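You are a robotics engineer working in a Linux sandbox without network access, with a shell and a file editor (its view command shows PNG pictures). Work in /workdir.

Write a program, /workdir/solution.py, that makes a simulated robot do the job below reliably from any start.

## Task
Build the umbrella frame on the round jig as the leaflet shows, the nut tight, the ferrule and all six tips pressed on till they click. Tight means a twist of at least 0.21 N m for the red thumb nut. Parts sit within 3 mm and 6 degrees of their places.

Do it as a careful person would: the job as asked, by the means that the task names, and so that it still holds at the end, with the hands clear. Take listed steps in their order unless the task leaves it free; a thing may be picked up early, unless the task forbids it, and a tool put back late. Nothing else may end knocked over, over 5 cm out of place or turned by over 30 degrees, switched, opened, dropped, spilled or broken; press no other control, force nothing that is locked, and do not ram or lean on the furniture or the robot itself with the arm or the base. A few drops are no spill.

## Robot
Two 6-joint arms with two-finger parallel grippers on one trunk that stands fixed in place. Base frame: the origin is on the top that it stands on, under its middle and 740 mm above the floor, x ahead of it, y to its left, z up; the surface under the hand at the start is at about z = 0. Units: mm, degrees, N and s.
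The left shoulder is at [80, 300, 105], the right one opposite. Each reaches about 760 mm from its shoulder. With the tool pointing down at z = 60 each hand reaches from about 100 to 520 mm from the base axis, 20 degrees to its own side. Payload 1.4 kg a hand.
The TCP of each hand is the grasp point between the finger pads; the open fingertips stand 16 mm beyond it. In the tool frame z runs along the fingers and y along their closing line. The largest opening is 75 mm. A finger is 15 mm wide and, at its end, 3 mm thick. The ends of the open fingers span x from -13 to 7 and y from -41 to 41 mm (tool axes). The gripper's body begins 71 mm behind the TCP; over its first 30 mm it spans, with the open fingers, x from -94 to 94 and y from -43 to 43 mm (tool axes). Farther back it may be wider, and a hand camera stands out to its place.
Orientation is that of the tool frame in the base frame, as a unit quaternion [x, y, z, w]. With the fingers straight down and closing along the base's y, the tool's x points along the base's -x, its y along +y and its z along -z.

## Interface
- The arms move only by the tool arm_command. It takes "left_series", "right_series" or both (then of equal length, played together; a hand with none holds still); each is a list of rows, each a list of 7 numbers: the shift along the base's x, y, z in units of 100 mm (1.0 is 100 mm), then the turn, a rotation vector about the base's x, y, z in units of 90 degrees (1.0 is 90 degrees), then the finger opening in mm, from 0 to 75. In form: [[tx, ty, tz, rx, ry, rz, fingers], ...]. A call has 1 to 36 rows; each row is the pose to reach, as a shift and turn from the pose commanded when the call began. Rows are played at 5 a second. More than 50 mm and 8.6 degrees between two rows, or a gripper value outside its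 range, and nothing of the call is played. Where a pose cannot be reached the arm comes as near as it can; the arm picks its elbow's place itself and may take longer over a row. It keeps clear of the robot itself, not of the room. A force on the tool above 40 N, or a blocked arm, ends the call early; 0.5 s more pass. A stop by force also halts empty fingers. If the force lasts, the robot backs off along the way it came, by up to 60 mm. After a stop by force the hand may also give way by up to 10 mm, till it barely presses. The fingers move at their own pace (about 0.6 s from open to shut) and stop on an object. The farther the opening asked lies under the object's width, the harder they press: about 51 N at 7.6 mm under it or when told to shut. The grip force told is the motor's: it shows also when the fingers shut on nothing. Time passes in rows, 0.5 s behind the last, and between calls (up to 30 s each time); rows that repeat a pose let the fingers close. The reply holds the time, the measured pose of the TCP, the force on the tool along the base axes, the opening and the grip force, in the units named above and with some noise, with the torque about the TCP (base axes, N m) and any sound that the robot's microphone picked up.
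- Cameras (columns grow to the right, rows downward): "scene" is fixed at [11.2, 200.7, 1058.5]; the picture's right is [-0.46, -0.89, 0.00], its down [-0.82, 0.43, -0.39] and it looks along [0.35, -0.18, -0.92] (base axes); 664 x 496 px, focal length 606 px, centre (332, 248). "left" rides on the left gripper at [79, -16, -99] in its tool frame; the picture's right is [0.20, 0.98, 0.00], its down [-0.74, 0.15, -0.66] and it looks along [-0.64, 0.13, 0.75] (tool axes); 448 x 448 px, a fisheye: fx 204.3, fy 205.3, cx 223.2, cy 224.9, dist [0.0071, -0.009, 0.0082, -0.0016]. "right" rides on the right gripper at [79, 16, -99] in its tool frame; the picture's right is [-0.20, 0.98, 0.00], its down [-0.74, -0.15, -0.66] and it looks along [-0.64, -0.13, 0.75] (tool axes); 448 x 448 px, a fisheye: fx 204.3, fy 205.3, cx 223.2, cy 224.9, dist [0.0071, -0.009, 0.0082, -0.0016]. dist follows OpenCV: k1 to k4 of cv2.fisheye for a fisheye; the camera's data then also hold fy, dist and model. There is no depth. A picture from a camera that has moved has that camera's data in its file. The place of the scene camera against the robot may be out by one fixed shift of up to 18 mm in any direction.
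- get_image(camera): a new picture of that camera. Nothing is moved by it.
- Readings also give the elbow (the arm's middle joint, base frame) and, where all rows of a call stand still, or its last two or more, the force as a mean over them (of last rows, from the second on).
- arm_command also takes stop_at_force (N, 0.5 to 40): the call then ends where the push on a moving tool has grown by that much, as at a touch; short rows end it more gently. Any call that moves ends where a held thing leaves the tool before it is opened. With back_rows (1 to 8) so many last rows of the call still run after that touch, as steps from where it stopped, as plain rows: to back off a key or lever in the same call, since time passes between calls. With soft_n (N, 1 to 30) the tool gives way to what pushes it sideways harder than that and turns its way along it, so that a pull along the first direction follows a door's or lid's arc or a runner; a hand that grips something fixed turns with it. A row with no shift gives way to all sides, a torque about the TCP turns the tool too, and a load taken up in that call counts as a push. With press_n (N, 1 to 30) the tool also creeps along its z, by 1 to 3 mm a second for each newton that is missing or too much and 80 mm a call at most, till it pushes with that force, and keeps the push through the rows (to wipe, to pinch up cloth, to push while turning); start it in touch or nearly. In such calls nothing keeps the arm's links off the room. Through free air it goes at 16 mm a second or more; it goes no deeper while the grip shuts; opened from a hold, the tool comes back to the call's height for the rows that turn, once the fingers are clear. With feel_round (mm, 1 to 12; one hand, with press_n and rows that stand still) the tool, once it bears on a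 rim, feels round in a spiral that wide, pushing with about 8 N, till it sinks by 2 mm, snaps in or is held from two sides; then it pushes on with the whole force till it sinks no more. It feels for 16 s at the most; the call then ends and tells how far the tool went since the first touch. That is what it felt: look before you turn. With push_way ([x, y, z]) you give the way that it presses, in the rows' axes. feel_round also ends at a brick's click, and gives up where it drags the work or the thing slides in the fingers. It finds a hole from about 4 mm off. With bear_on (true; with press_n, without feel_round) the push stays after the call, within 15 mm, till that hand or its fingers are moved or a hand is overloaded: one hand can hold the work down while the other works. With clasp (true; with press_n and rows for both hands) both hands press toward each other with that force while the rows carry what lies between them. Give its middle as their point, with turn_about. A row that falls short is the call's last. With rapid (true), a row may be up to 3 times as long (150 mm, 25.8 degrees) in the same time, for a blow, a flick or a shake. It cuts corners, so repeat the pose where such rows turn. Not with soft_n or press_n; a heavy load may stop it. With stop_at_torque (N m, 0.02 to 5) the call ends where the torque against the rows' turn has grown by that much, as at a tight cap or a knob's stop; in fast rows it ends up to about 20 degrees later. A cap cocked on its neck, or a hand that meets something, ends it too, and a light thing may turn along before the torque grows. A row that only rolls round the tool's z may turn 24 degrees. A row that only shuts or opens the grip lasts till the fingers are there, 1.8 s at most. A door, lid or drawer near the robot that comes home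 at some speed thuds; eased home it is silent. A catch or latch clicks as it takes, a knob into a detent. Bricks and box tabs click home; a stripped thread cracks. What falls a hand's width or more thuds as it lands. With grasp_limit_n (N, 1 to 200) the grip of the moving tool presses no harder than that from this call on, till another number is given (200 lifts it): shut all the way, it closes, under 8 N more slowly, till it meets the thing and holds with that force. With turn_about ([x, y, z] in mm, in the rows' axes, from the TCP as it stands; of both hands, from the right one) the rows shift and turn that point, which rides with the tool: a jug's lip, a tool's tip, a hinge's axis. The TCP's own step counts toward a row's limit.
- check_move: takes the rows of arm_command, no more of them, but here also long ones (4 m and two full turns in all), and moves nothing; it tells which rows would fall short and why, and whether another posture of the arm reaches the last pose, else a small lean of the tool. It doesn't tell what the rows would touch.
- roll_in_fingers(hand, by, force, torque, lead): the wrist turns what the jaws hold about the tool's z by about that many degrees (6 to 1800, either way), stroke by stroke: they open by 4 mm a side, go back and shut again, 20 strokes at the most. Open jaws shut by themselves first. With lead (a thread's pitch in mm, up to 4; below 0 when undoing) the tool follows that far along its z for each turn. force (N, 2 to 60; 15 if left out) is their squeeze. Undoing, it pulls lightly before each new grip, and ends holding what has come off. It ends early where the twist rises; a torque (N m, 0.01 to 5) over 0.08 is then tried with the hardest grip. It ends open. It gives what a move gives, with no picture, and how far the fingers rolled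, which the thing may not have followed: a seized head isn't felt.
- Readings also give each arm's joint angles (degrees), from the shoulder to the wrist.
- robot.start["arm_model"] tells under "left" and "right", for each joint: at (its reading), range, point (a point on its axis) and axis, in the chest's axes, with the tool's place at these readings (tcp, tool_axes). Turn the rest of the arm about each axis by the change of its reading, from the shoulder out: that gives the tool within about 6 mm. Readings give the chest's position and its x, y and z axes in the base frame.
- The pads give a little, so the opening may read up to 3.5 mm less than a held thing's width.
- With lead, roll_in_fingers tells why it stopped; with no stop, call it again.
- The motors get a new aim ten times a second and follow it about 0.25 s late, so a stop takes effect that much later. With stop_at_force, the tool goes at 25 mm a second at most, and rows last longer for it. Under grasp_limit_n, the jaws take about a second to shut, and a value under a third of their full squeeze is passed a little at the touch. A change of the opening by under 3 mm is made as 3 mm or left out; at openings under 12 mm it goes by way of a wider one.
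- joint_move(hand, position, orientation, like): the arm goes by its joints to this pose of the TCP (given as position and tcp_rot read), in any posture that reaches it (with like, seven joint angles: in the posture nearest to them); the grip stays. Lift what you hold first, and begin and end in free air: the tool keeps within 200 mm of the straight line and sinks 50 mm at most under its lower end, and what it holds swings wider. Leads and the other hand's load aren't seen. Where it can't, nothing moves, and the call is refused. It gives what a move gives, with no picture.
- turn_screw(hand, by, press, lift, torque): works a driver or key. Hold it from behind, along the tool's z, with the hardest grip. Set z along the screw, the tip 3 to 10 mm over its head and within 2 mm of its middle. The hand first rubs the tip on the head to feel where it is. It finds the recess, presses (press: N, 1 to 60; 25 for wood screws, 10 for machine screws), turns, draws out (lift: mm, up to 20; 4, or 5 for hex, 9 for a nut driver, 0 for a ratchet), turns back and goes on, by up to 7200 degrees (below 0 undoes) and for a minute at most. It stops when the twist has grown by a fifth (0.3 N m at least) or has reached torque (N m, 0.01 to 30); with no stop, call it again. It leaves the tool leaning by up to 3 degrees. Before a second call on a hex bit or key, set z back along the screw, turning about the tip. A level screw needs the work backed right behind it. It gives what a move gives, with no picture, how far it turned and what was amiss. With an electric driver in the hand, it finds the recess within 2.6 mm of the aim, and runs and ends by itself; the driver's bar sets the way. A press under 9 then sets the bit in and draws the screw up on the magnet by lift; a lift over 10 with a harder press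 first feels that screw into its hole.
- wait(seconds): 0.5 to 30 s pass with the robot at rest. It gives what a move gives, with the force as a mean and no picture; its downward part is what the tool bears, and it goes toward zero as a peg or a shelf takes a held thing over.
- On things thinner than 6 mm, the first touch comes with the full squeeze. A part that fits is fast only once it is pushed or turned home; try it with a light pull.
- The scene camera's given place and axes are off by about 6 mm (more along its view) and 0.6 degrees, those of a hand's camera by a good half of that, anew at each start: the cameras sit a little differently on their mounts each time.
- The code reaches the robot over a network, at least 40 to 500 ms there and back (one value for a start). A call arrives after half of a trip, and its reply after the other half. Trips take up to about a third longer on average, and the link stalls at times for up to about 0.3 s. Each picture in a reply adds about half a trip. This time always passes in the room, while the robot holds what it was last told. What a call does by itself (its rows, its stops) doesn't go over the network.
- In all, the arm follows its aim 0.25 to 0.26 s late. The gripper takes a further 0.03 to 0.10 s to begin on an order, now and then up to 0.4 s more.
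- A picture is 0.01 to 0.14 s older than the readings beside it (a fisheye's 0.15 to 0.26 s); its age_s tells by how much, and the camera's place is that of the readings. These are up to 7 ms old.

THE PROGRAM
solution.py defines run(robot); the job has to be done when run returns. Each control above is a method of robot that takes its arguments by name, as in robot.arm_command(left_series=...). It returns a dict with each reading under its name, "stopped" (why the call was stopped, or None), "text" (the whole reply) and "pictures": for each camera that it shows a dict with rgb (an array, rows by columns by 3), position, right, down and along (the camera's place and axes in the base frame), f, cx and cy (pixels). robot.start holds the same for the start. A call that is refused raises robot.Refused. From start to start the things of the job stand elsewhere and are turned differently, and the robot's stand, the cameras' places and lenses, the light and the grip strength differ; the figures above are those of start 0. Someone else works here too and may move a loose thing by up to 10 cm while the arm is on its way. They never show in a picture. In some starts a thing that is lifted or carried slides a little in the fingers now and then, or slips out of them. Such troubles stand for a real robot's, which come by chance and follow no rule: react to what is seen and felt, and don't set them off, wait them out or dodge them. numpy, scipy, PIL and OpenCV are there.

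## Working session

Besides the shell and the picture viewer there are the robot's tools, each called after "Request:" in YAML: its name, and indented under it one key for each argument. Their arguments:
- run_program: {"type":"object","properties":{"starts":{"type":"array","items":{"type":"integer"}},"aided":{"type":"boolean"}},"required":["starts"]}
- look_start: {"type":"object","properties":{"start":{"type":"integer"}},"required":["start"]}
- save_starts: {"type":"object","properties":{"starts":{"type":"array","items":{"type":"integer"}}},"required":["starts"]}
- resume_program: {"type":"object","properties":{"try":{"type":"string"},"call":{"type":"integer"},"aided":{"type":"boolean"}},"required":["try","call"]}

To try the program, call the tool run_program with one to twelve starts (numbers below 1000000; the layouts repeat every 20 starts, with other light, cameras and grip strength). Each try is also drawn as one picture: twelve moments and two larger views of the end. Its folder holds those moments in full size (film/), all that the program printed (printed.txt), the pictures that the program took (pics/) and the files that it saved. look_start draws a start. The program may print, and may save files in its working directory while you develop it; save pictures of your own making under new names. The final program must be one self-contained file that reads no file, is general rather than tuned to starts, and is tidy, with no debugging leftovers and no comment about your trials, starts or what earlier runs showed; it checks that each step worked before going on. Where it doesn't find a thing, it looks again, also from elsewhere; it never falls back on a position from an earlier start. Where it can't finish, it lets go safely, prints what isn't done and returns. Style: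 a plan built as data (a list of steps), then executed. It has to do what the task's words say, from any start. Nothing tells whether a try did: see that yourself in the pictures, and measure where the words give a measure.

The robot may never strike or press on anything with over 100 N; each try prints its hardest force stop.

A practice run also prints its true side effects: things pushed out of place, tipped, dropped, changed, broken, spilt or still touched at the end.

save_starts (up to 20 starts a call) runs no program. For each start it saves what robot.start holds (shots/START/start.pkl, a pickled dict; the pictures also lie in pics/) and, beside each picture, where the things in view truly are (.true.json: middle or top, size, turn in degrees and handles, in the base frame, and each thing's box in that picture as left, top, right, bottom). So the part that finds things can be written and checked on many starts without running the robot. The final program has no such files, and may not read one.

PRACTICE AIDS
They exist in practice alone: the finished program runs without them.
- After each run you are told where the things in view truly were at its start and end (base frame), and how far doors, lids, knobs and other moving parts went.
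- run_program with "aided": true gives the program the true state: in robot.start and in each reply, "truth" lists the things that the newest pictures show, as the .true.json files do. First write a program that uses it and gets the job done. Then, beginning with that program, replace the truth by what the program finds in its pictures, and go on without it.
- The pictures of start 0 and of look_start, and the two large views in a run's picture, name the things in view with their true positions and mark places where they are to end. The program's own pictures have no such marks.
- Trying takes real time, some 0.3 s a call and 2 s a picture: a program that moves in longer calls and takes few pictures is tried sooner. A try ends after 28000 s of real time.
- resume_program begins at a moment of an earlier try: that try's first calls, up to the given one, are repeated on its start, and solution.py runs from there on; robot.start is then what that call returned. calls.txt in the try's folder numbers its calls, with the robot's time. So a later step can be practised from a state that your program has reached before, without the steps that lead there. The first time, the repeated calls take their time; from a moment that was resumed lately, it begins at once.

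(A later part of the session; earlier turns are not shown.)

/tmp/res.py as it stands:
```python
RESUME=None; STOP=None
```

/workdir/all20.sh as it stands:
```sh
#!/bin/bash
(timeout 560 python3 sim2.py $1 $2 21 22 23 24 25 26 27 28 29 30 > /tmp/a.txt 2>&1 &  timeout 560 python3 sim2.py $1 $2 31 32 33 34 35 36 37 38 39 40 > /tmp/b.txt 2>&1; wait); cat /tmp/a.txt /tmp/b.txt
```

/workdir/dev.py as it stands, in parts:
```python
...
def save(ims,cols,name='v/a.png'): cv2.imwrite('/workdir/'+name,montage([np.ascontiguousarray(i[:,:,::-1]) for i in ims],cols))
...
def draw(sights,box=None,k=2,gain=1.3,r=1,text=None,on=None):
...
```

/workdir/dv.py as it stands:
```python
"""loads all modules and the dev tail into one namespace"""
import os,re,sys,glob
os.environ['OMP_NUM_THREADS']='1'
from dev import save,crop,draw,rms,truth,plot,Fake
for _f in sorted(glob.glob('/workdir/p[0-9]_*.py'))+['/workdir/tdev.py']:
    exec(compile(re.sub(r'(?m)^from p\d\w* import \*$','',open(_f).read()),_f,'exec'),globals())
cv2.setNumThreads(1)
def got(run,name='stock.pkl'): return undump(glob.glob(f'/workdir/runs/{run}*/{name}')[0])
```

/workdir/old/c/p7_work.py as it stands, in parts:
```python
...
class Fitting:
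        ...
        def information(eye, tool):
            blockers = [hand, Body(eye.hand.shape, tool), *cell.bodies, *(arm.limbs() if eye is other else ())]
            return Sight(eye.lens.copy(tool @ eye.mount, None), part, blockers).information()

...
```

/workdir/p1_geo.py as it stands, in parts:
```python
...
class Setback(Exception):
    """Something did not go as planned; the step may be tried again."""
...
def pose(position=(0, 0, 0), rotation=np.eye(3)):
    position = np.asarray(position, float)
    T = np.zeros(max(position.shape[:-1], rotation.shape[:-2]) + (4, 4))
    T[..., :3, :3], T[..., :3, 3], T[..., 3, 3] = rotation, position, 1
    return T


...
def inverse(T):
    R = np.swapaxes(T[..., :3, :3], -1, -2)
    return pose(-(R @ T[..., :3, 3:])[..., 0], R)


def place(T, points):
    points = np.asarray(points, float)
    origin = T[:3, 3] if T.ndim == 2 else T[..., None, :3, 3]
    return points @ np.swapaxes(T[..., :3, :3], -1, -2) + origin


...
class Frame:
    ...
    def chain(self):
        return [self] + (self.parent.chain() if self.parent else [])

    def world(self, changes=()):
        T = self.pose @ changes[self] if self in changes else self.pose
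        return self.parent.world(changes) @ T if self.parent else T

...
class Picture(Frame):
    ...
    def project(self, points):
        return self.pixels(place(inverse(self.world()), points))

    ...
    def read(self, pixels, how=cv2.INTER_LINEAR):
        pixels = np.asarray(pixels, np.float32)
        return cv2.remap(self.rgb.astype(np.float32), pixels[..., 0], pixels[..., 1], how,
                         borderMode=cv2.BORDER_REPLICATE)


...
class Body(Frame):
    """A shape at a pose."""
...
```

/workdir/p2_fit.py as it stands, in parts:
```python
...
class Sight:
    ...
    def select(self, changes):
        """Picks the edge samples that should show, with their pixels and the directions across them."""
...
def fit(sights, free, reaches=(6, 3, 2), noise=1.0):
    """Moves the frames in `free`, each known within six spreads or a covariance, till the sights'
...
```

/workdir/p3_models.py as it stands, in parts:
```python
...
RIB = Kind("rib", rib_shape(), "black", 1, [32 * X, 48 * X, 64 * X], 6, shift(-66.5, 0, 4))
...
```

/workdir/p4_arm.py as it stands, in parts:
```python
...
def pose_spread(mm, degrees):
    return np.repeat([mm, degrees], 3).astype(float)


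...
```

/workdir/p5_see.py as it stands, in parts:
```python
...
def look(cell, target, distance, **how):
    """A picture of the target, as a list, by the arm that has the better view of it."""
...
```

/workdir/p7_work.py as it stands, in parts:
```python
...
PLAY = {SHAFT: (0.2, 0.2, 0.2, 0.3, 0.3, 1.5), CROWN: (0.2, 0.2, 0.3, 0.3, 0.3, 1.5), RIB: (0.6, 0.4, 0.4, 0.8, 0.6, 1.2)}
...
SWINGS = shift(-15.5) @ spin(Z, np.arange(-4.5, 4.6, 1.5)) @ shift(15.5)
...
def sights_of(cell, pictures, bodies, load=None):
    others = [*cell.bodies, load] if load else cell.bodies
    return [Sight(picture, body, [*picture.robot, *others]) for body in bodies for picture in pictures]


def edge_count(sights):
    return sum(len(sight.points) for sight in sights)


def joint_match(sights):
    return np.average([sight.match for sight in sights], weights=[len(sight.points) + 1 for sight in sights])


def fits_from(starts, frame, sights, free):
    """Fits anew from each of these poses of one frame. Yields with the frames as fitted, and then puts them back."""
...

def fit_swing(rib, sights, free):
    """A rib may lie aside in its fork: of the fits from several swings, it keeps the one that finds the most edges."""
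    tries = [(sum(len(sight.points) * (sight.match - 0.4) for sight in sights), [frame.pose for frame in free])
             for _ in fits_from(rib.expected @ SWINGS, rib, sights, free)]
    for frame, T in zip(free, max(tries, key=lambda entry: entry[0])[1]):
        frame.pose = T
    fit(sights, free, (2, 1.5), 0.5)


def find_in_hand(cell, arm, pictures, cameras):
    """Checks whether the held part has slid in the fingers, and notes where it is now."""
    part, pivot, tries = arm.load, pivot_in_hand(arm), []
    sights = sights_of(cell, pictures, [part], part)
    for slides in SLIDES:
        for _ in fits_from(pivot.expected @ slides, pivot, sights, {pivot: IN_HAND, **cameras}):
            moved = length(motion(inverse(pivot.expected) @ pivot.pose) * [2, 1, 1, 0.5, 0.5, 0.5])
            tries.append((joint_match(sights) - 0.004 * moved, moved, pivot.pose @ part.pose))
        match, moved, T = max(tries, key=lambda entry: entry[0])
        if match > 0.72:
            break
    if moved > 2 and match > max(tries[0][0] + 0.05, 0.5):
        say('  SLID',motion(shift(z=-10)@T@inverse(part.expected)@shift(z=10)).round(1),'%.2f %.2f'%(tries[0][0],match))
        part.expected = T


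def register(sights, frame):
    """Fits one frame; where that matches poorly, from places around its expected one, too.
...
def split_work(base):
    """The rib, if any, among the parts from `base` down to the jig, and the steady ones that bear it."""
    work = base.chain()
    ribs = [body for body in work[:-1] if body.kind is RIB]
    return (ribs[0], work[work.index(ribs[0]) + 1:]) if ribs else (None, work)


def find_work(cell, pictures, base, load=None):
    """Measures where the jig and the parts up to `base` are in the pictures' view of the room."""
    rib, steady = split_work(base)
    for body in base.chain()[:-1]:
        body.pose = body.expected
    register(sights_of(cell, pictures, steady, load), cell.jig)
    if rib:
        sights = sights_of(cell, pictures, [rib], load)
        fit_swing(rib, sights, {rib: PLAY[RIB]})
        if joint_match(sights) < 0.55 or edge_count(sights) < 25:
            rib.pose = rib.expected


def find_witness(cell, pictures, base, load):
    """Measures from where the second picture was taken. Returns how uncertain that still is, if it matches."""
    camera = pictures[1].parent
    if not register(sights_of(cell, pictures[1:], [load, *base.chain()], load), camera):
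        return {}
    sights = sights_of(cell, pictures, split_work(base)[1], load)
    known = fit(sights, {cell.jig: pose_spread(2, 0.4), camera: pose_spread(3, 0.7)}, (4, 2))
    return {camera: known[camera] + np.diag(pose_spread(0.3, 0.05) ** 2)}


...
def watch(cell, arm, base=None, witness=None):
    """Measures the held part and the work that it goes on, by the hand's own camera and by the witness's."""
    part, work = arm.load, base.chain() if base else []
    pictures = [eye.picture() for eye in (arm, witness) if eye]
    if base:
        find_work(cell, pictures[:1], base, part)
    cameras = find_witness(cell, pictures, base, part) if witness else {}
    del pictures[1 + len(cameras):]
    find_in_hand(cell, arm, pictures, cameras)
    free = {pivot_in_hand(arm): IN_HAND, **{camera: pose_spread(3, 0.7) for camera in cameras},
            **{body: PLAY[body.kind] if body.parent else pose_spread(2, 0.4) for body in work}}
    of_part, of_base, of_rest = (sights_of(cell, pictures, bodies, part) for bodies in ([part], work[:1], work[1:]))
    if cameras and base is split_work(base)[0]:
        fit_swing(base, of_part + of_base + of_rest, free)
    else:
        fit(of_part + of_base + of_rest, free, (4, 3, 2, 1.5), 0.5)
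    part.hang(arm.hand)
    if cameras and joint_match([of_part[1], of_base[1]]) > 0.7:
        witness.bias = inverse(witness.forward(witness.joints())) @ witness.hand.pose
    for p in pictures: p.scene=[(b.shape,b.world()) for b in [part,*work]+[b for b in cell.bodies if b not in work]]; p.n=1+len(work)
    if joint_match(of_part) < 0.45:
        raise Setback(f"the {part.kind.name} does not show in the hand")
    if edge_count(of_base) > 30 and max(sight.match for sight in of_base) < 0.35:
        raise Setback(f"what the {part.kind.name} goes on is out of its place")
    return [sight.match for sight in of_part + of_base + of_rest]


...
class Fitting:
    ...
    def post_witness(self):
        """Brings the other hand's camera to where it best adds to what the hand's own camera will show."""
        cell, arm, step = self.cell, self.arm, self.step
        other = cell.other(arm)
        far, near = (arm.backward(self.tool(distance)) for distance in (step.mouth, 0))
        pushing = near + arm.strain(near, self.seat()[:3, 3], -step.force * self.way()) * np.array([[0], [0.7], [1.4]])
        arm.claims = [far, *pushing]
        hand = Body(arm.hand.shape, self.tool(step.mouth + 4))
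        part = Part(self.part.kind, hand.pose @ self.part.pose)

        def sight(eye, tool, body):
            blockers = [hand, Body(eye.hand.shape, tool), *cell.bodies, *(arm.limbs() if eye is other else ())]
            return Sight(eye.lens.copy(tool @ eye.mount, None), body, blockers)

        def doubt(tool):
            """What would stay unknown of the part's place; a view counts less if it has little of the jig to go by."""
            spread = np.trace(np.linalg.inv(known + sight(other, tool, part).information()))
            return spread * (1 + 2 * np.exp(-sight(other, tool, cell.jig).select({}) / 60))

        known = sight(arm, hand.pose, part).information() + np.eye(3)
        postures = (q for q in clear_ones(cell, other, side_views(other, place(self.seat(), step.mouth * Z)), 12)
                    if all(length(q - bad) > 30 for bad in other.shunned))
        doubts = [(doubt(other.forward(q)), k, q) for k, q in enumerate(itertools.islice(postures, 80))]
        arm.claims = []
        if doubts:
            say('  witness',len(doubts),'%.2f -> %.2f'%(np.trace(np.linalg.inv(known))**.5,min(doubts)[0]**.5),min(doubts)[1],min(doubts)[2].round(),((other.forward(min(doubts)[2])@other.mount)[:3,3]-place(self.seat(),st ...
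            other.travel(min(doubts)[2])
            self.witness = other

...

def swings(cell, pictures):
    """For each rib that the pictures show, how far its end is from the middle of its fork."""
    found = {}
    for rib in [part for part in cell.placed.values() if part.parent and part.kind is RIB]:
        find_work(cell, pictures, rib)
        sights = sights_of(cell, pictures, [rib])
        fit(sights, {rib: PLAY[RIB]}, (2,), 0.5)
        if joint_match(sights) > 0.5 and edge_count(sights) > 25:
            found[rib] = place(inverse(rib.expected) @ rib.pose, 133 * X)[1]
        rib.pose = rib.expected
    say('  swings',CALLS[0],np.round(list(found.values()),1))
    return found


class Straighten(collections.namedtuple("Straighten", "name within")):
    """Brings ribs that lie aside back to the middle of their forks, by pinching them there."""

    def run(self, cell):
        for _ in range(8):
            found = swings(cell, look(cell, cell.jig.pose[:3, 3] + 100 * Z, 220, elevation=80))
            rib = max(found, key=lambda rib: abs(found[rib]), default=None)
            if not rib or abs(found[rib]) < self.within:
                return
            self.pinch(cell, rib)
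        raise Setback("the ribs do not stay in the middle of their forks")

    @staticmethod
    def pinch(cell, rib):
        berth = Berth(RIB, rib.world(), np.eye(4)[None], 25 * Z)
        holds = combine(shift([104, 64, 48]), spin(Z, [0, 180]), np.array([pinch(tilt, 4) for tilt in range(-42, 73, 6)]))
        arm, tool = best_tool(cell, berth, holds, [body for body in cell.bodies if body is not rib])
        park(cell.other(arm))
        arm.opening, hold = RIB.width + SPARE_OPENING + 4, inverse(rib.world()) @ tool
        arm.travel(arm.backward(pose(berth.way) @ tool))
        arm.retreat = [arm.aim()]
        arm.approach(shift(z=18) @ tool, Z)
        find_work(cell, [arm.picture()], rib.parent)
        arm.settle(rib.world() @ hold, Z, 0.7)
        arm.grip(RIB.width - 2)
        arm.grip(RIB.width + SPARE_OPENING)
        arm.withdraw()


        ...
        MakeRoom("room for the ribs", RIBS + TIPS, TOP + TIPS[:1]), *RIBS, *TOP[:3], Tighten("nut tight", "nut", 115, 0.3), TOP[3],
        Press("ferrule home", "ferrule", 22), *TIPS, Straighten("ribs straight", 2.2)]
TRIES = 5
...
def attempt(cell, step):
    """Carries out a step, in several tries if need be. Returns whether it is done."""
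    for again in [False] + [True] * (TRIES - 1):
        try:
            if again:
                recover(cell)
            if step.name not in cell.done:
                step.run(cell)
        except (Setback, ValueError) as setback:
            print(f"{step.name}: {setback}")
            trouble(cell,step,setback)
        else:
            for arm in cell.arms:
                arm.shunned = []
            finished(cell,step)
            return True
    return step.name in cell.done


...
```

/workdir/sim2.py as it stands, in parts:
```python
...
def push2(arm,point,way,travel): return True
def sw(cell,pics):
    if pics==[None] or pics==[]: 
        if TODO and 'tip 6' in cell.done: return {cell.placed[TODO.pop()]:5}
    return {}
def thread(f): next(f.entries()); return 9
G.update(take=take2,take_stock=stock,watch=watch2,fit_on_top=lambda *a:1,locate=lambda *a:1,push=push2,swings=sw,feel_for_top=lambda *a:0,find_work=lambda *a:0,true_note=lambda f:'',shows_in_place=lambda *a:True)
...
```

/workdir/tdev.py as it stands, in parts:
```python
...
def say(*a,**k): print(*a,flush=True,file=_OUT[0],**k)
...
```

View /workdir/v/a.png

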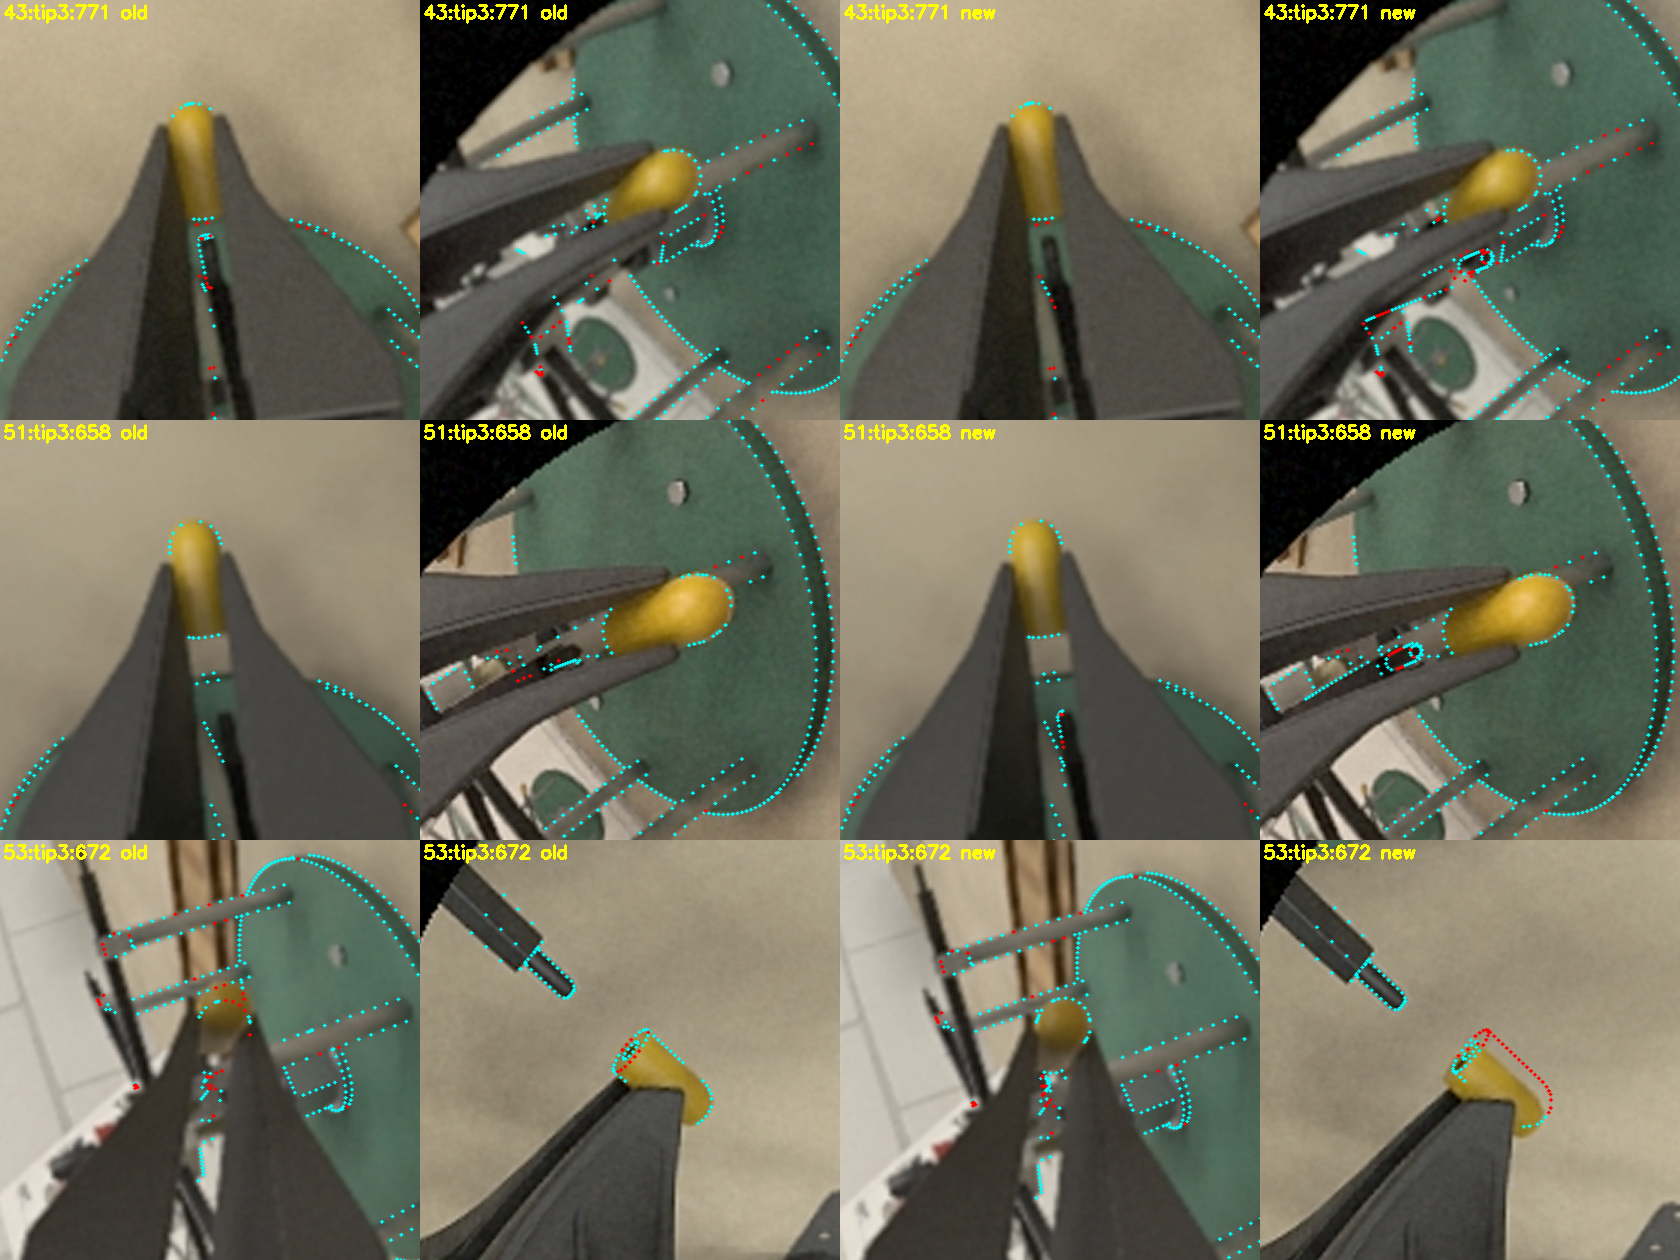

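```bash
cd /workdir; python3 - <<'E'
def sub(f,*pairs):
    s=open(f).read()
    for a,b in pairs:
        assert s.count(a)==1,(f,a,s.count(a)); s=s.replace(a,b)
    open(f,'w').write(s)
sub('p7_work.py',
('''    tries = [(sum(len(sight.points) * (sight.match - 0.4) for sight in sights), [frame.pose for frame in free])
             for _ in fits_from(rib.expected @ SWINGS, rib, sights, free)]
''','''    tries = [(sum(len(sight.points) * (sight.match - 0.4) for sight in sights) - 1.5 * abs(swing_of(rib)),
              [frame.pose for frame in free]) for _ in fits_from(rib.expected @ SWINGS, rib, sights, free)]
'''),
('''def fit_swing(''','''def swing_of(rib):
    """How far the rib's end is from the middle line of its fork."""
    return place(inverse(rib.expected) @ rib.pose, 133 * X)[1]


def fit_swing('''),
("found[rib] = place(inverse(rib.expected) @ rib.pose, 133 * X)[1]","found[rib] = swing_of(rib)"),
('''    """Checks whether the held part has slid in the fingers, and notes where it is now."""''','''    """Tells whether the held part has slid in the fingers, and notes where it is now."""'''),
('''    if moved > 2 and match > max(tries[0][0] + 0.05, 0.5):
''','''    slid = moved > 2 and match > max(tries[0][0] + 0.05, 0.5)
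    if slid:
'''),
('''        part.expected = T
''','''        part.parent, part.pose, part.expected = arm.hand, T, T
    return slid
'''),
('''    camera = pictures[1].parent
    if not register(sights_of(cell, pictures[1:], [load, *base.chain()], load), camera):
        return {}
    sights = sights_of(cell, pictures, split_work(base)[1], load)
    known = fit(sights, {cell.jig: pose_spread(2, 0.4), camera: pose_spread(3, 0.7)}, (4, 2))
''','''    camera, steady = pictures[1].parent, split_work(base)[1]
    if not register(sights_of(cell, pictures[1:], [load, *steady], load), camera):
        return {}
    known = fit(sights_of(cell, pictures, steady, load), {cell.jig: pose_spread(2, 0.4), camera: pose_spread(3, 0.7)}, (4, 2))
'''),
('''    del pictures[1 + len(cameras):]
    find_in_hand(cell, arm, pictures, cameras)
''','''    if find_in_hand(cell, arm, pictures[:1 + len(cameras)], cameras) and witness:
        cameras = find_witness(cell, pictures, base, part)
    del pictures[1 + len(cameras):]
'''),
('''            """What would stay unknown of the part's place; a view counts less if it has little of the jig to go by."""
            spread = np.trace(np.linalg.inv(known + sight(other, tool, part).information()))
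            return spread * (1 + 2 * np.exp(-sight(other, tool, cell.jig).select({}) / 60))

        known = sight(arm, hand.pose, part).information() + np.eye(3)
''','''            """What would stay unknown of both parts' places; a view counts less if it has little of the jig to go by."""
            spread = sum(np.trace(np.linalg.inv(known[body] + sight(other, tool, body).information())) for body in known)
            return spread * (1 + 2 * np.exp(-sight(other, tool, cell.jig).select({}) / 60))

        known = {body: sight(arm, hand.pose, body).information() + np.eye(3) for body in (part, self.base)}
'''),
("blockers = [hand, Body(eye.hand.shape, tool), *cell.bodies,","blockers = [hand, part, Body(eye.hand.shape, tool), *cell.bodies,"),
("np.trace(np.linalg.inv(known))**.5","np.trace(np.linalg.inv(known[part]))**.5"))
E
(K=tip timeout 500 python3 q35.py 048_start5{1,2,3,4,7} 045_start4{2,3} > /tmp/a.txt 2>&1 & K=tip timeout 500 python3 q35.py 048_start5{6,8,9} 048_start60 045_start4{5,8} >/tmp/b.txt 2>&1; wait); cat /tmp/a.txt /tmp/b.txt;  (K=r timeout 300 python3 q35.py 048_start5{1,2,3} > /tmp/a.txt 2>&1 & K=r timeout 300 python3 q35.py 048_start5{6,8,9} >/tmp/b.txt 2>&1; wait); cat /tmp/a.txt /tmp/b.txt
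```

```text
048_start51 tip1 591 2.8 [95. 24. 95. 39.] [95. 99. 91. 95. 96. 29.] ['register']
048_start51 tip3 658 4.1 [100. 100.   0.  91.] [100. 100.  81.  80.  93.  95.] []
048_start51 tip4 693 9.2 [99. 43. 39. 92.] [ 96.  95.  84.  88. 100.  91.] ['SLID']
048_start51 tip4 696 9.4 [98. 25. 51. 92.] [ 98. 100.  95.  92.  96.  89.] ['SLID']
048_start51 tip6 844 4.8 [96. 60. 80. 93.] [97. 97. 87. 84. 92. 30.] ['register']
048_start51 12 18s
048_start52 12 16s
048_start53 12 16s
048_start54 12 16s
048_start57 tip1 559 4.9 [93. 35. 87. 55.] [ 96.  90. 100.  93.  92.  92.] ['register']
048_start57 tip2 973 1.8 [98. 97. 43. 97.] [ 92.  98.  95.  97.  93. 100.] []
048_start57 12 16s
045_start42 12 16s
045_start43 tip3 768 1.4 [100. 100.   0.  89.] [100. 100.   0.  94.  90.  88.] []
045_start43 12 16s
048_start56 12 17s
048_start58 12 16s
048_start59 12 15s
048_start60 12 16s
045_start45 12 15s
045_start48 12 16s
048_start51 rib2 220 2.3 [ 75.  78.  97. 100.] [ 75.  93.  97. 100.  94.  95.] []
048_start51 rib3 260 1.3 [ 64.  79. 100.  96.] [ 83.  83. 100.  96.  97.  95.] []
048_start51 24 13s
048_start52 24 12s
048_start53 24 11s
048_start56 24 13s
048_start58 24 12s
048_start59 24 12s
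```

```bash
cd /workdir; sed -i 's/^    cell=got(f.04\[234\]_start{n}.,.lookround.pkl.)\[.cell.\]; /&[setattr(b,"expected",b.pose) for b in cell.bodies]; /' sim2.py; sed -i "s/^def thread(f)/_pw=Fitting.post_witness\ndef pw(f):\n    _pw(f)\n    if not f.witness: NOTE.append('nowitness')\nFitting.post_witness=pw\ndef thread(f)/" sim2.py; sed -i 's/timeout 560/timeout 1100/g' all20.sh; ./all20.sh 0 0
```

```text
Still running in the background as job /tmp/bash_jobs.1000/75b1eb5dd1dd (pid 9242).
```

```bash
cd /workdir; for n in 51 52 53 54 56 57 58 59 60; do echo $n; sed -n '/DONE tip 6/,$p' runs/048_start$n/say.txt | grep swings; done; grep -h "not where\|not found" runs/0[34]*/printed.txt | sed 's/.*: //' | sort | uniq -c
```

```text
51
  swings 869 [-1.5 -3.6 -2.1 -0.7  1.2 -1. ]
  swings 879 [-0.9 -1.8 -0.3  0.5 -1.2]
52
  swings 848 [-3.9 -7.2 -4.  -3.  -3.5 -6.1]
  swings 861 [-4.3 -0.3 -4.1 -2.6 -3.5 -6.8]
  swings 875 [-3.8 -0.9 -4.3 -2.9 -4.4  0.9]
  swings 884 [-3.9 -0.2 -4.1 -3.8  1.6  1.7]
  swings 896 [-3.9 -1.  -0.6 -3.3  1.7  0.9]
  swings 907 [ 0.8 -0.5 -0.9  1.3  0.8]
53
  swings 855 [-0.9 -2.2  2.1  0.1 -0.3]
  swings 866 [-0.5 -0.7  2.1 -0.3 -0.2]
54
  swings 876 [-3.4 -4.4 -1.5 -3.3  1.9 -2.8]
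  swings 887 [-3.7 -1.4 -3.2  2.  -2.4]
  swings 899 [ 1.5 -1.1 -3.1  2.1 -2.3]
  swings 912 [ 1.3 -1.  -0.7  1.3 -2.5]
  swings 926 [ 1.4 -1.  -0.5  1.1  0.1]
56
  swings 831 [-2.7 -4.  -2.  -4.4 -3.2 -3.1]
  swings 841 [-1.8 -3.6 -4.1 -3.7 -3. ]
  swings 854 [-1.4 -3.2  1.2  0.5 -3.7 -3.1]
  swings 863 [-1.3 -3.4  1.   1.3 -0.7 -3.1]
  swings 874 [-1.2 -0.3  1.1  0.4 -0.7 -3.3]
  swings 883 [-1.5  0.1  1.1  1.3 -0.7  0.1]
57
  swings 1165 [-0.5 -3.3 -2.2 -1.5 -2.9 -5.7]
  swings 1177 [-0.5 -2.7 -2.2 -1.7 -0.5]
  swings 1186 [ 0.2 -1.5 -1.4 -3.7 -0.5]
  swings 1195 [ 0.3 -1.3 -1.5 -2.4 -0.5]
  swings 1204 [ 0.2 -1.4 -1.7 -1.1 -0.7]
58
  swings 846 [-1.7 -1.7 -0.7 -1.5 -0.9 -0.1]
59
  swings 849 [-6.4 -7.1 -4.5 -6.6 -6.3 -6.1]
  swings 860 [-6.3 -0.1 -5.  -6.8 -6.6 -5.8]
  swings 870 [-6.   0.3 -5.   0.2 -4.3 -5.7]
  swings 879 [-2.   0.2 -5.2  0.1 -4.3 -5.8]
  swings 891 [-2.   0.2 -5.1  0.1 -4.3 -0.7]
  swings 903 [-1.8 -0.1  1.  -0.3 -4.  -0.8]
  swings 912 [-1.9  0.   0.9 -0.3  0.  -0.8]
60
  swings 816 [-0.6 -2.2  0.6 -0.8  0.6 -0.8]
  swings 830 [-0.5 -0.4  0.4 -0.7  0.9 -0.6]
      1  last ['nut tight'] real 905 cpu 67 ('cover', 314, 'the cover is not where it was seen') ('ferrule', 511, 'no grip serves for the ferrule') ('ferrule', 516, 'no grip serves for the ferrule') ('ferrule', 520, 'no grip serves for the ferrule') ('ferrule', 524, 'no grip serves for the ferrule')
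      1 SETBACK cover 314 the cover is not where it was seen
      1 last ['crown'] real 254 cpu 37 ('room for the ribs', 156, 'the ferrule is not where it was seen') ('room for the ribs', 162, 'the ferrule is not where it was seen') ('room for the ribs', 168, 'the ferrule is not where it was seen') ('room for the ribs', 174, 'the ferrule is not where it was seen')
      1 the arm would meet the robot'")
      1 the crown is not where it was seen
      1 the spacer is not where it was seen
      1 the tip is not where it was seen
```

```bash
cd /workdir; cat > q37.py <<'E'
from dv import *
np.set_printoptions(precision=1,suppress=True,linewidth=190)
ims=[]
for n in sys.argv[1:]:
    run='048_start'+n; cell=got(run,'ribsstraight.pkl')['cell']; P=got(run,'pics.pkl'); p=P[-1]
    cell.jig.expected=cell.jig.pose
    S=[]; out=[]
    for k in range(1,7):
        rib,tip=cell.placed[f'rib {k}'],cell.placed[f'tip {k}']
        find_work(cell,[p],rib); a=swing_of(rib); s=sights_of(cell,[p],[rib,tip]); fit_swing(rib,s,{rib:PLAY[RIB]})
        out.append('%.1f %.1f %s'%(a,swing_of(rib),[('%.2f'%x.match,len(x.points)) for x in s])); S+=s
    print(n,*out,sep='\n  ')
    c=p.project(cell.jig.pose[:3,3]+100*Z)
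    ims.append(draw(S+sights_of(cell,[p],[cell.jig]),(c[0]-150,c[1]-150,c[0]+150,c[1]+150),2.1,1.3,text=n,r=0.8))
save(ims,3)
E
rm -f v/a.png; python3 q37.py 60 53 52; cat /tmp/a.txt /tmp/b.txt
```

```text
60
  -0.6 -0.5 [('0.98', 67), ('0.99', 58)]
  -0.4 -0.3 [('0.97', 49), ('1.00', 58)]
  0.4 0.4 [('0.91', 46), ('1.00', 57)]
  -0.7 -0.3 [('0.97', 69), ('1.00', 58)]
  0.9 0.9 [('0.93', 26), ('0.00', 0)]
  -0.6 -0.6 [('0.96', 46), ('0.94', 60)]
53
  -0.5 -0.4 [('0.99', 67), ('1.00', 59)]
  -0.6 -0.4 [('1.00', 49), ('1.00', 58)]
  1.9 2.0 [('0.91', 46), ('1.00', 56)]
  -0.0 0.2 [('0.90', 69), ('1.00', 58)]
  -0.0 0.2 [('0.98', 23), ('0.00', 0)]
  -0.2 -0.3 [('0.91', 46), ('1.00', 59)]
52
  0.8 0.7 [('0.88', 33), ('0.92', 33)]
  -0.5 -0.3 [('0.91', 65), ('0.80', 57)]
  -0.7 -0.7 [('1.00', 44), ('0.00', 0)]
  0.0 -4.2 [('1.00', 20), ('0.00', 0)]
  1.3 1.3 [('1.00', 65), ('0.70', 7)]
  0.6 0.6 [('0.87', 65), ('1.00', 56)]
21 61s room for the ribs:r9 | rib 3:r8+l2 | rib 6:r9+l2
22 72s room for the ribs:la15+l8 | rib 4:r8+r2
23 74s room for the ribs:ra15+r13+l10 | rib 4:r9+r2 | rib 6:r8+r2
24 76s room for the ribs:ra14 | rib 6:r10+l2
25 78s room for the ribs:r9 | rib 2:r9+l2
26 75s washer:l10+r2 | ferrule:l8+l1
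27 71s room for the ribs:l10 | tip 2:l10
28 67s room for the ribs:la16 | rib 3:r8+l2 | rib 4:r8+r2
31 50s 
32 67s rib 1:r9+r2 | rib 2:r10+l3 | rib 6:r9+l2 | tip 2:l10
33 75s room for the ribs:l8
34 81s room for the ribs:r10+l10+r13
35 70s 
36 55s 
37 72s room for the ribs:l8
38 71s rib 3:r8+l1 | rib 6:r10+l2
39 72s 
```

View /workdir/v/a.png

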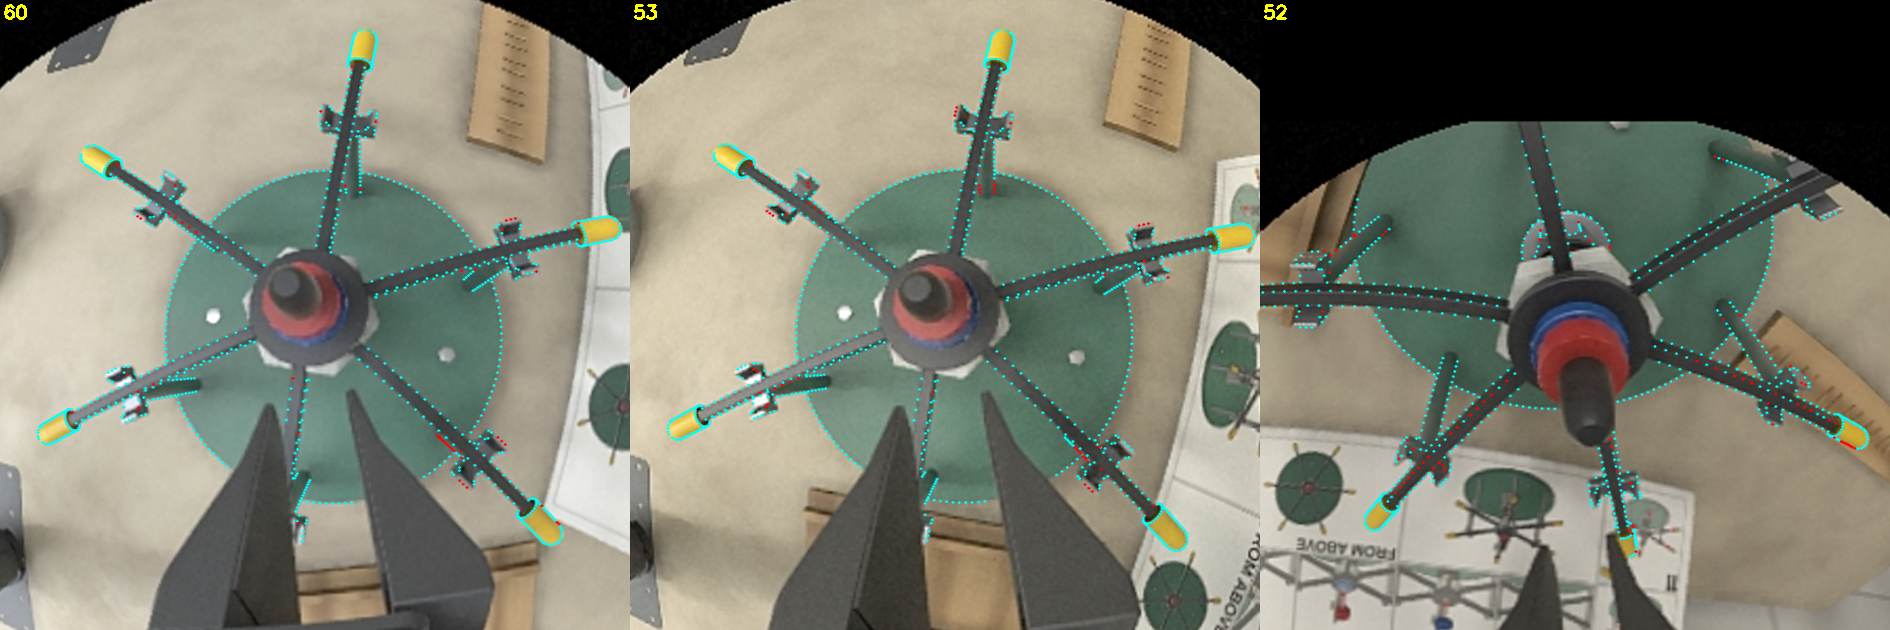

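```bash
cd /workdir; cat /tmp/a.txt /tmp/b.txt | grep -v "^3[1-9]\|^2[1-8]"; python3 - <<'E'
def sub(f,*pairs):
    s=open(f).read()
    for a,b in pairs:
        assert s.count(a)==1,(f,a,s.count(a)); s=s.replace(a,b)
    open(f,'w').write(s)
s=open('p7_work.py').read()
a=s.index('def swings('); b=s.index('    @staticmethod\n    def pinch')
s=s[:a]+'''def mounted_ribs(cell):
    return [part for part in cell.placed.values() if part.parent and part.kind is RIB]


def swings(cell, pictures):
    """How far aside each rib lies, of those that the pictures show; one that has its tip on is judged by that."""
    found = {}
    for rib in mounted_ribs(cell):
        find_work(cell, pictures, rib)
        of_rib = sights_of(cell, pictures, [rib])
        of_tip = sights_of(cell, pictures, [body for body in cell.bodies if body.parent is rib])
        fit_swing(rib, of_rib + of_tip, {rib: PLAY[RIB]})
        if edge_count(of_tip or of_rib) > 25 and joint_match(of_rib + of_tip) > 0.6:
            found[rib] = swing_of(rib)
        rib.pose = rib.expected
    say('  swings',CALLS[0],[round(float(found[r]),1) if r in found else None for r in mounted_ribs(cell)])
    return found


class Straighten(collections.namedtuple("Straighten", "name within")):
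    """Brings ribs that lie aside back to the middle of their forks, by pinching them there."""

    def run(self, cell):
        found = {}
        for turn in (None, -50, 50) * 12:
            unknown = [rib for rib in mounted_ribs(cell) if rib not in found]
            if unknown:
                spot = place(unknown[0].world(), (80 if found else 0) * X)
                found.update(swings(cell, look(cell, spot, 220, elevation=80, turn=turn)))
                continue
            rib = max(found, key=lambda rib: abs(found[rib]))
            if abs(found.pop(rib)) < self.within:
                return
            self.pinch(cell, rib)
        raise Setback("the ribs do not stay in the middle of their forks")

'''+s[b:]
open('p7_work.py','w').write(s)
sub('p7_work.py',("if joint_match(sights) < 0.55 or edge_count(sights) < 25:","if edge_count(sights) < 25 or joint_match(sights) < 0.55:"),
('Straighten("ribs straight", 2.2)','Straighten("ribs straight", 2.0)'),
("except (Setback, ValueError) as setback:","except (Setback, ArithmeticError, LookupError, ValueError) as setback:"))
s=open('sim2.py').read()
a=s.index('def sw('); b=s.index('_pw=')
s=s[:a]+'''def sw(cell,pics):
    found={r:0 for r in mounted_ribs(cell)}
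    if TODO and 'tip 6' in cell.done: found[cell.placed[TODO.pop()]]=5
    return found
'''+s[b:]
open('sim2.py','w').write(s)
E
timeout 300 python3 sim2.py 0 0 21 36; grep -h untwist runs/048*/say.txt | head -30
```

```text
29 73s 
21 75s room for the ribs:r9 | rib 3:r8+l2 | rib 6:r9+l2
36 48s 
  untwist -2.7 [0.03, 0.01, -0.04] None
  untwist -2.7 [-0.02, 0.02, -0.04] None
  untwist -2.8 [0.03, -0.01, -0.12] None
  untwist -0.4 [0.03, 0.0, -0.09] None
  untwist -0.3 [0.02, 0.01, -0.17] None
  untwist -2.3 [0.01, -0.04, -0.03] None
  untwist -2.5 [0.01, -0.05, -0.04] None
  untwist -2.7 [0.05, 0.09, -0.08] None
  untwist -2.4 [-0.11, 0.07, -0.15] None
  untwist -0.4 [0.01, 0.1, -0.15] None
  untwist -2.5 [-0.02, -0.05, -0.03] None
  untwist -2.6 [0.06, -0.02, -0.05] None
  untwist -2.7 [0.0, 0.06, -0.06] None
  untwist -0.7 [0.06, -0.01, -0.21] None
  untwist -2.6 [0.03, 0.02, -0.05] None
  untwist -2.7 [0.01, -0.01, -0.05] None
  untwist -2.3 [0.05, 0.03, -0.14] None
  untwist -2.5 [0.01, -0.02, -0.01] None
  untwist -2.5 [0.02, -0.01, -0.06] None
  untwist -2.8 [-0.02, 0.03, -0.09] None
  untwist -2.6 [0.09, -0.07, -0.16] None
  untwist -2.6 [0.02, -0.02, -0.02] None
  untwist -2.6 [0.01, -0.06, 0.0] None
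  untwist -2.7 [0.14, -0.11, -0.12] None
  untwist -0.3 [0.15, -0.12, -0.14] None
  untwist -2.6 [-0.01, -0.06, -0.01] None
  untwist -2.6 [0.01, -0.06, -0.04] None
  untwist -2.2 [0.09, 0.0, -0.14] None
  untwist -0.6 [0.06, -0.09, -0.15] None
  untwist -2.6 [0.02, -0.01, -0.03] None
```

```bash
cd /workdir; cat /tmp/bash_jobs.1000/75b1eb5dd1dd/stdout | tail -40; cat /tmp/bash_jobs.1000/75b1eb5dd1dd/stderr | tail; wc -l p[0-9]_*.py; cat build.sh rb.sh; cat tdev.py t7.py
```

```text
21 61s room for the ribs:r9 | rib 3:r8+l2 | rib 6:r9+l2
22 72s room for the ribs:la15+l8 | rib 4:r8+r2
23 74s room for the ribs:ra15+r13+l10 | rib 4:r9+r2 | rib 6:r8+r2
24 76s room for the ribs:ra14 | rib 6:r10+l2
25 78s room for the ribs:r9 | rib 2:r9+l2
26 75s washer:l10+r2 | ferrule:l8+l1
27 71s room for the ribs:l10 | tip 2:l10
28 67s room for the ribs:la16 | rib 3:r8+l2 | rib 4:r8+r2
29 73s 
30 90s room for the ribs:r11 | rib 6:r9+r3 | ferrule:r11+l1
31 50s 
32 67s rib 1:r9+r2 | rib 2:r10+l3 | rib 6:r9+l2 | tip 2:l10
33 75s room for the ribs:l8
34 81s room for the ribs:r10+l10+r13
35 70s 
36 55s 
37 72s room for the ribs:l8
38 71s rib 3:r8+l1 | rib 6:r10+l2
39 72s 
40 87s room for the ribs:r10+l9
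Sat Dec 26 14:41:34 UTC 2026
   356 p1_geo.py
   127 p2_fit.py
   161 p3_models.py
   423 p4_arm.py
   395 p5_see.py
   181 p6_plan.py
   714 p7_work.py
  2357 total
#!/bin/bash
# usage: [ALARM=s] build.sh file... ; concatenates into solution.py, dropping local imports; adds a watchdog unless ALARM=0
cat "$@" | ALARM=${ALARM:-900} python3 -c "
import sys,re,os
out=[];skip=False
for l in sys.stdin:
    if l.startswith(\"if __name__\"): skip=True; continue
    if skip and (l.startswith(' ') or not l.strip()): continue
    skip=False
    if re.match(r'from (kin|ex|p\d\w*) import',l): continue
    out.append(l)
a=int(os.environ['ALARM'])
if a: out.append('''

import signal as _signal
def _late(*a): raise SystemExit('watchdog')
_signal.signal(_signal.SIGALRM,_late); _signal.alarm(%d)
'''%a)
open('/workdir/solution.py','w').write(''.join(out))"
#!/bin/bash
# [STOP=n] [TRIES=n] rb.sh [state.pkl] : dev build, for resuming if a state is given
if [ -n "$1" ]; then R="'$(ls /workdir/runs/$1)'"; else R=None; fi
echo "RESUME=$R; STOP=${STOP:-None}" > /tmp/res.py
ALARM=${ALARM:-1500} ./build.sh p[0-9]_*.py tdev.py /tmp/res.py ${TAIL:-t7.py} && python3 -c "import solution"
import pickle,time,io,sys,os
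_OUT=[None]
def say(*a,**k): print(*a,flush=True,file=_OUT[0],**k)
class _P(pickle.Pickler):
    def persistent_id(s,o):
        if isinstance(o,Kind): return ('kind',o.name)
        if isinstance(o,type) and globals().get(o.__name__) is o and o.__name__ not in ('Rotation','ConvexHull'): return ('class',o.__name__)
        if type(o).__name__=='function' and globals().get(o.__name__) is o: return ('class',o.__name__)
        if isinstance(o,Shape):
            for v in list(globals().values()):
                if isinstance(v,Kind) and v.shape is o: return ('shape',v.name)
        if o is _ROBOT[0]: return ('robot',)
_ROBOT=[object()]; CALLS=[0]; LOG=[]
def dump(name,obj):
    for p in PICS: p.tints=None
    with open(name,'wb') as f: _P(f).dump(obj)
def undump(name,robot=None):
    kinds={v.name:v for v in globals().values() if isinstance(v,Kind)}
    class U(pickle.Unpickler):
        def persistent_load(s,p): return kinds[p[1]] if p[0]=='kind' else kinds[p[1]].shape if p[0]=='shape' else globals()[p[1]] if p[0]=='class' else robot
    with open(name,'rb') as f: return U(f).load()
_call=Cell.call
def _counted(self,control,**a):
    CALLS[0]+=1
    r=_call(self,control,**a)
    if r.get('truth'): TRUTH[0]=r['truth']['things'] if isinstance(r['truth'],dict) else r['truth']
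    LOG.append((CALLS[0],control,{k:v for k,v in a.items()},{k:v for k,v in r.items() if k!='pictures'}))
    return r
Cell.call=_counted
PICS=[]
_picture=Arm.picture
def _kept(self):
    p=_picture(self); p.call=CALLS[0]; PICS.append(p); return p
Arm.picture=_kept
def begin(robot):
    cv2.setNumThreads(1); np.set_printoptions(precision=2,suppress=True,linewidth=170); _ROBOT[0]=robot; _OUT[0]=open('say.txt','w')
def resume(robot,path):
    st=undump(path,robot); CALLS[0]=st['calls']; st['cell'].readings={**st['cell'].readings,**robot.start}
    for a in st['cell'].arms:
        if not hasattr(a,'lens'): a.claims=[]; a.lens=Picture(pickle.load(open('/workdir/shots/0/start.pkl','rb'))['pictures'][a.name],np.eye(4))
        if robot and length((a.read_pose()-a.commanded)[:3,3])>15: a.restart(); a.sense(); a.opening=a.width
    return st
TRUTH=[[]]
def true_note(f):
    T=TRUTH[0]; hub=[t for t in T if t['name'] in ('white crown','umbrella shaft')]
    c=[t for t in T if f.part.kind.name in t['name'] and t['centre'][2]>50]
    if not hub or not c: return ''
    h=np.mean([t['centre'][:2] for t in hub],0); m=inverse(f.cell.jig.pose)@np.r_[f.part.middle(),1]; a=heading(f.part.middle()-f.cell.jig.pose[:3,3])
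    t=min(c,key=lambda t:abs(wrap(heading(np.array(t['centre'][:2])-h)-a))+abs(t['centre'][2]-m[2])); d=np.array(t['centre'][:2])-h
    return 'true-mine r %.1f z %.1f tilt %d'%(length(d)-length(m[:2]),t['centre'][2]-m[2],t['tilt'])
def trouble(cell,step,e):
    import traceback
    say('SETBACK',step.name,CALLS[0],e)
    if not isinstance(e,Setback): say(traceback.format_exc())
    dump('fail%d.pkl'%CALLS[0],dict(cell=cell,calls=CALLS[0]))
def finished(cell,step):
    pics,cell.pictures=cell.pictures,[]
    dump(step.name.replace(' ','')+'.pkl',dict(cell=cell,calls=CALLS[0])); say('DONE',step.name,CALLS[0],cell.readings['clock'])
_run=run
def run(robot):
    begin(robot); t=time.time(); c=time.process_time()
    del PLAN[STOP or 99:]
    try: _run(robot)
    finally: dump('pics.pkl',PICS); dump('log.pkl',LOG); print('real %d cpu %d'%(time.time()-t,time.process_time()-c))
```

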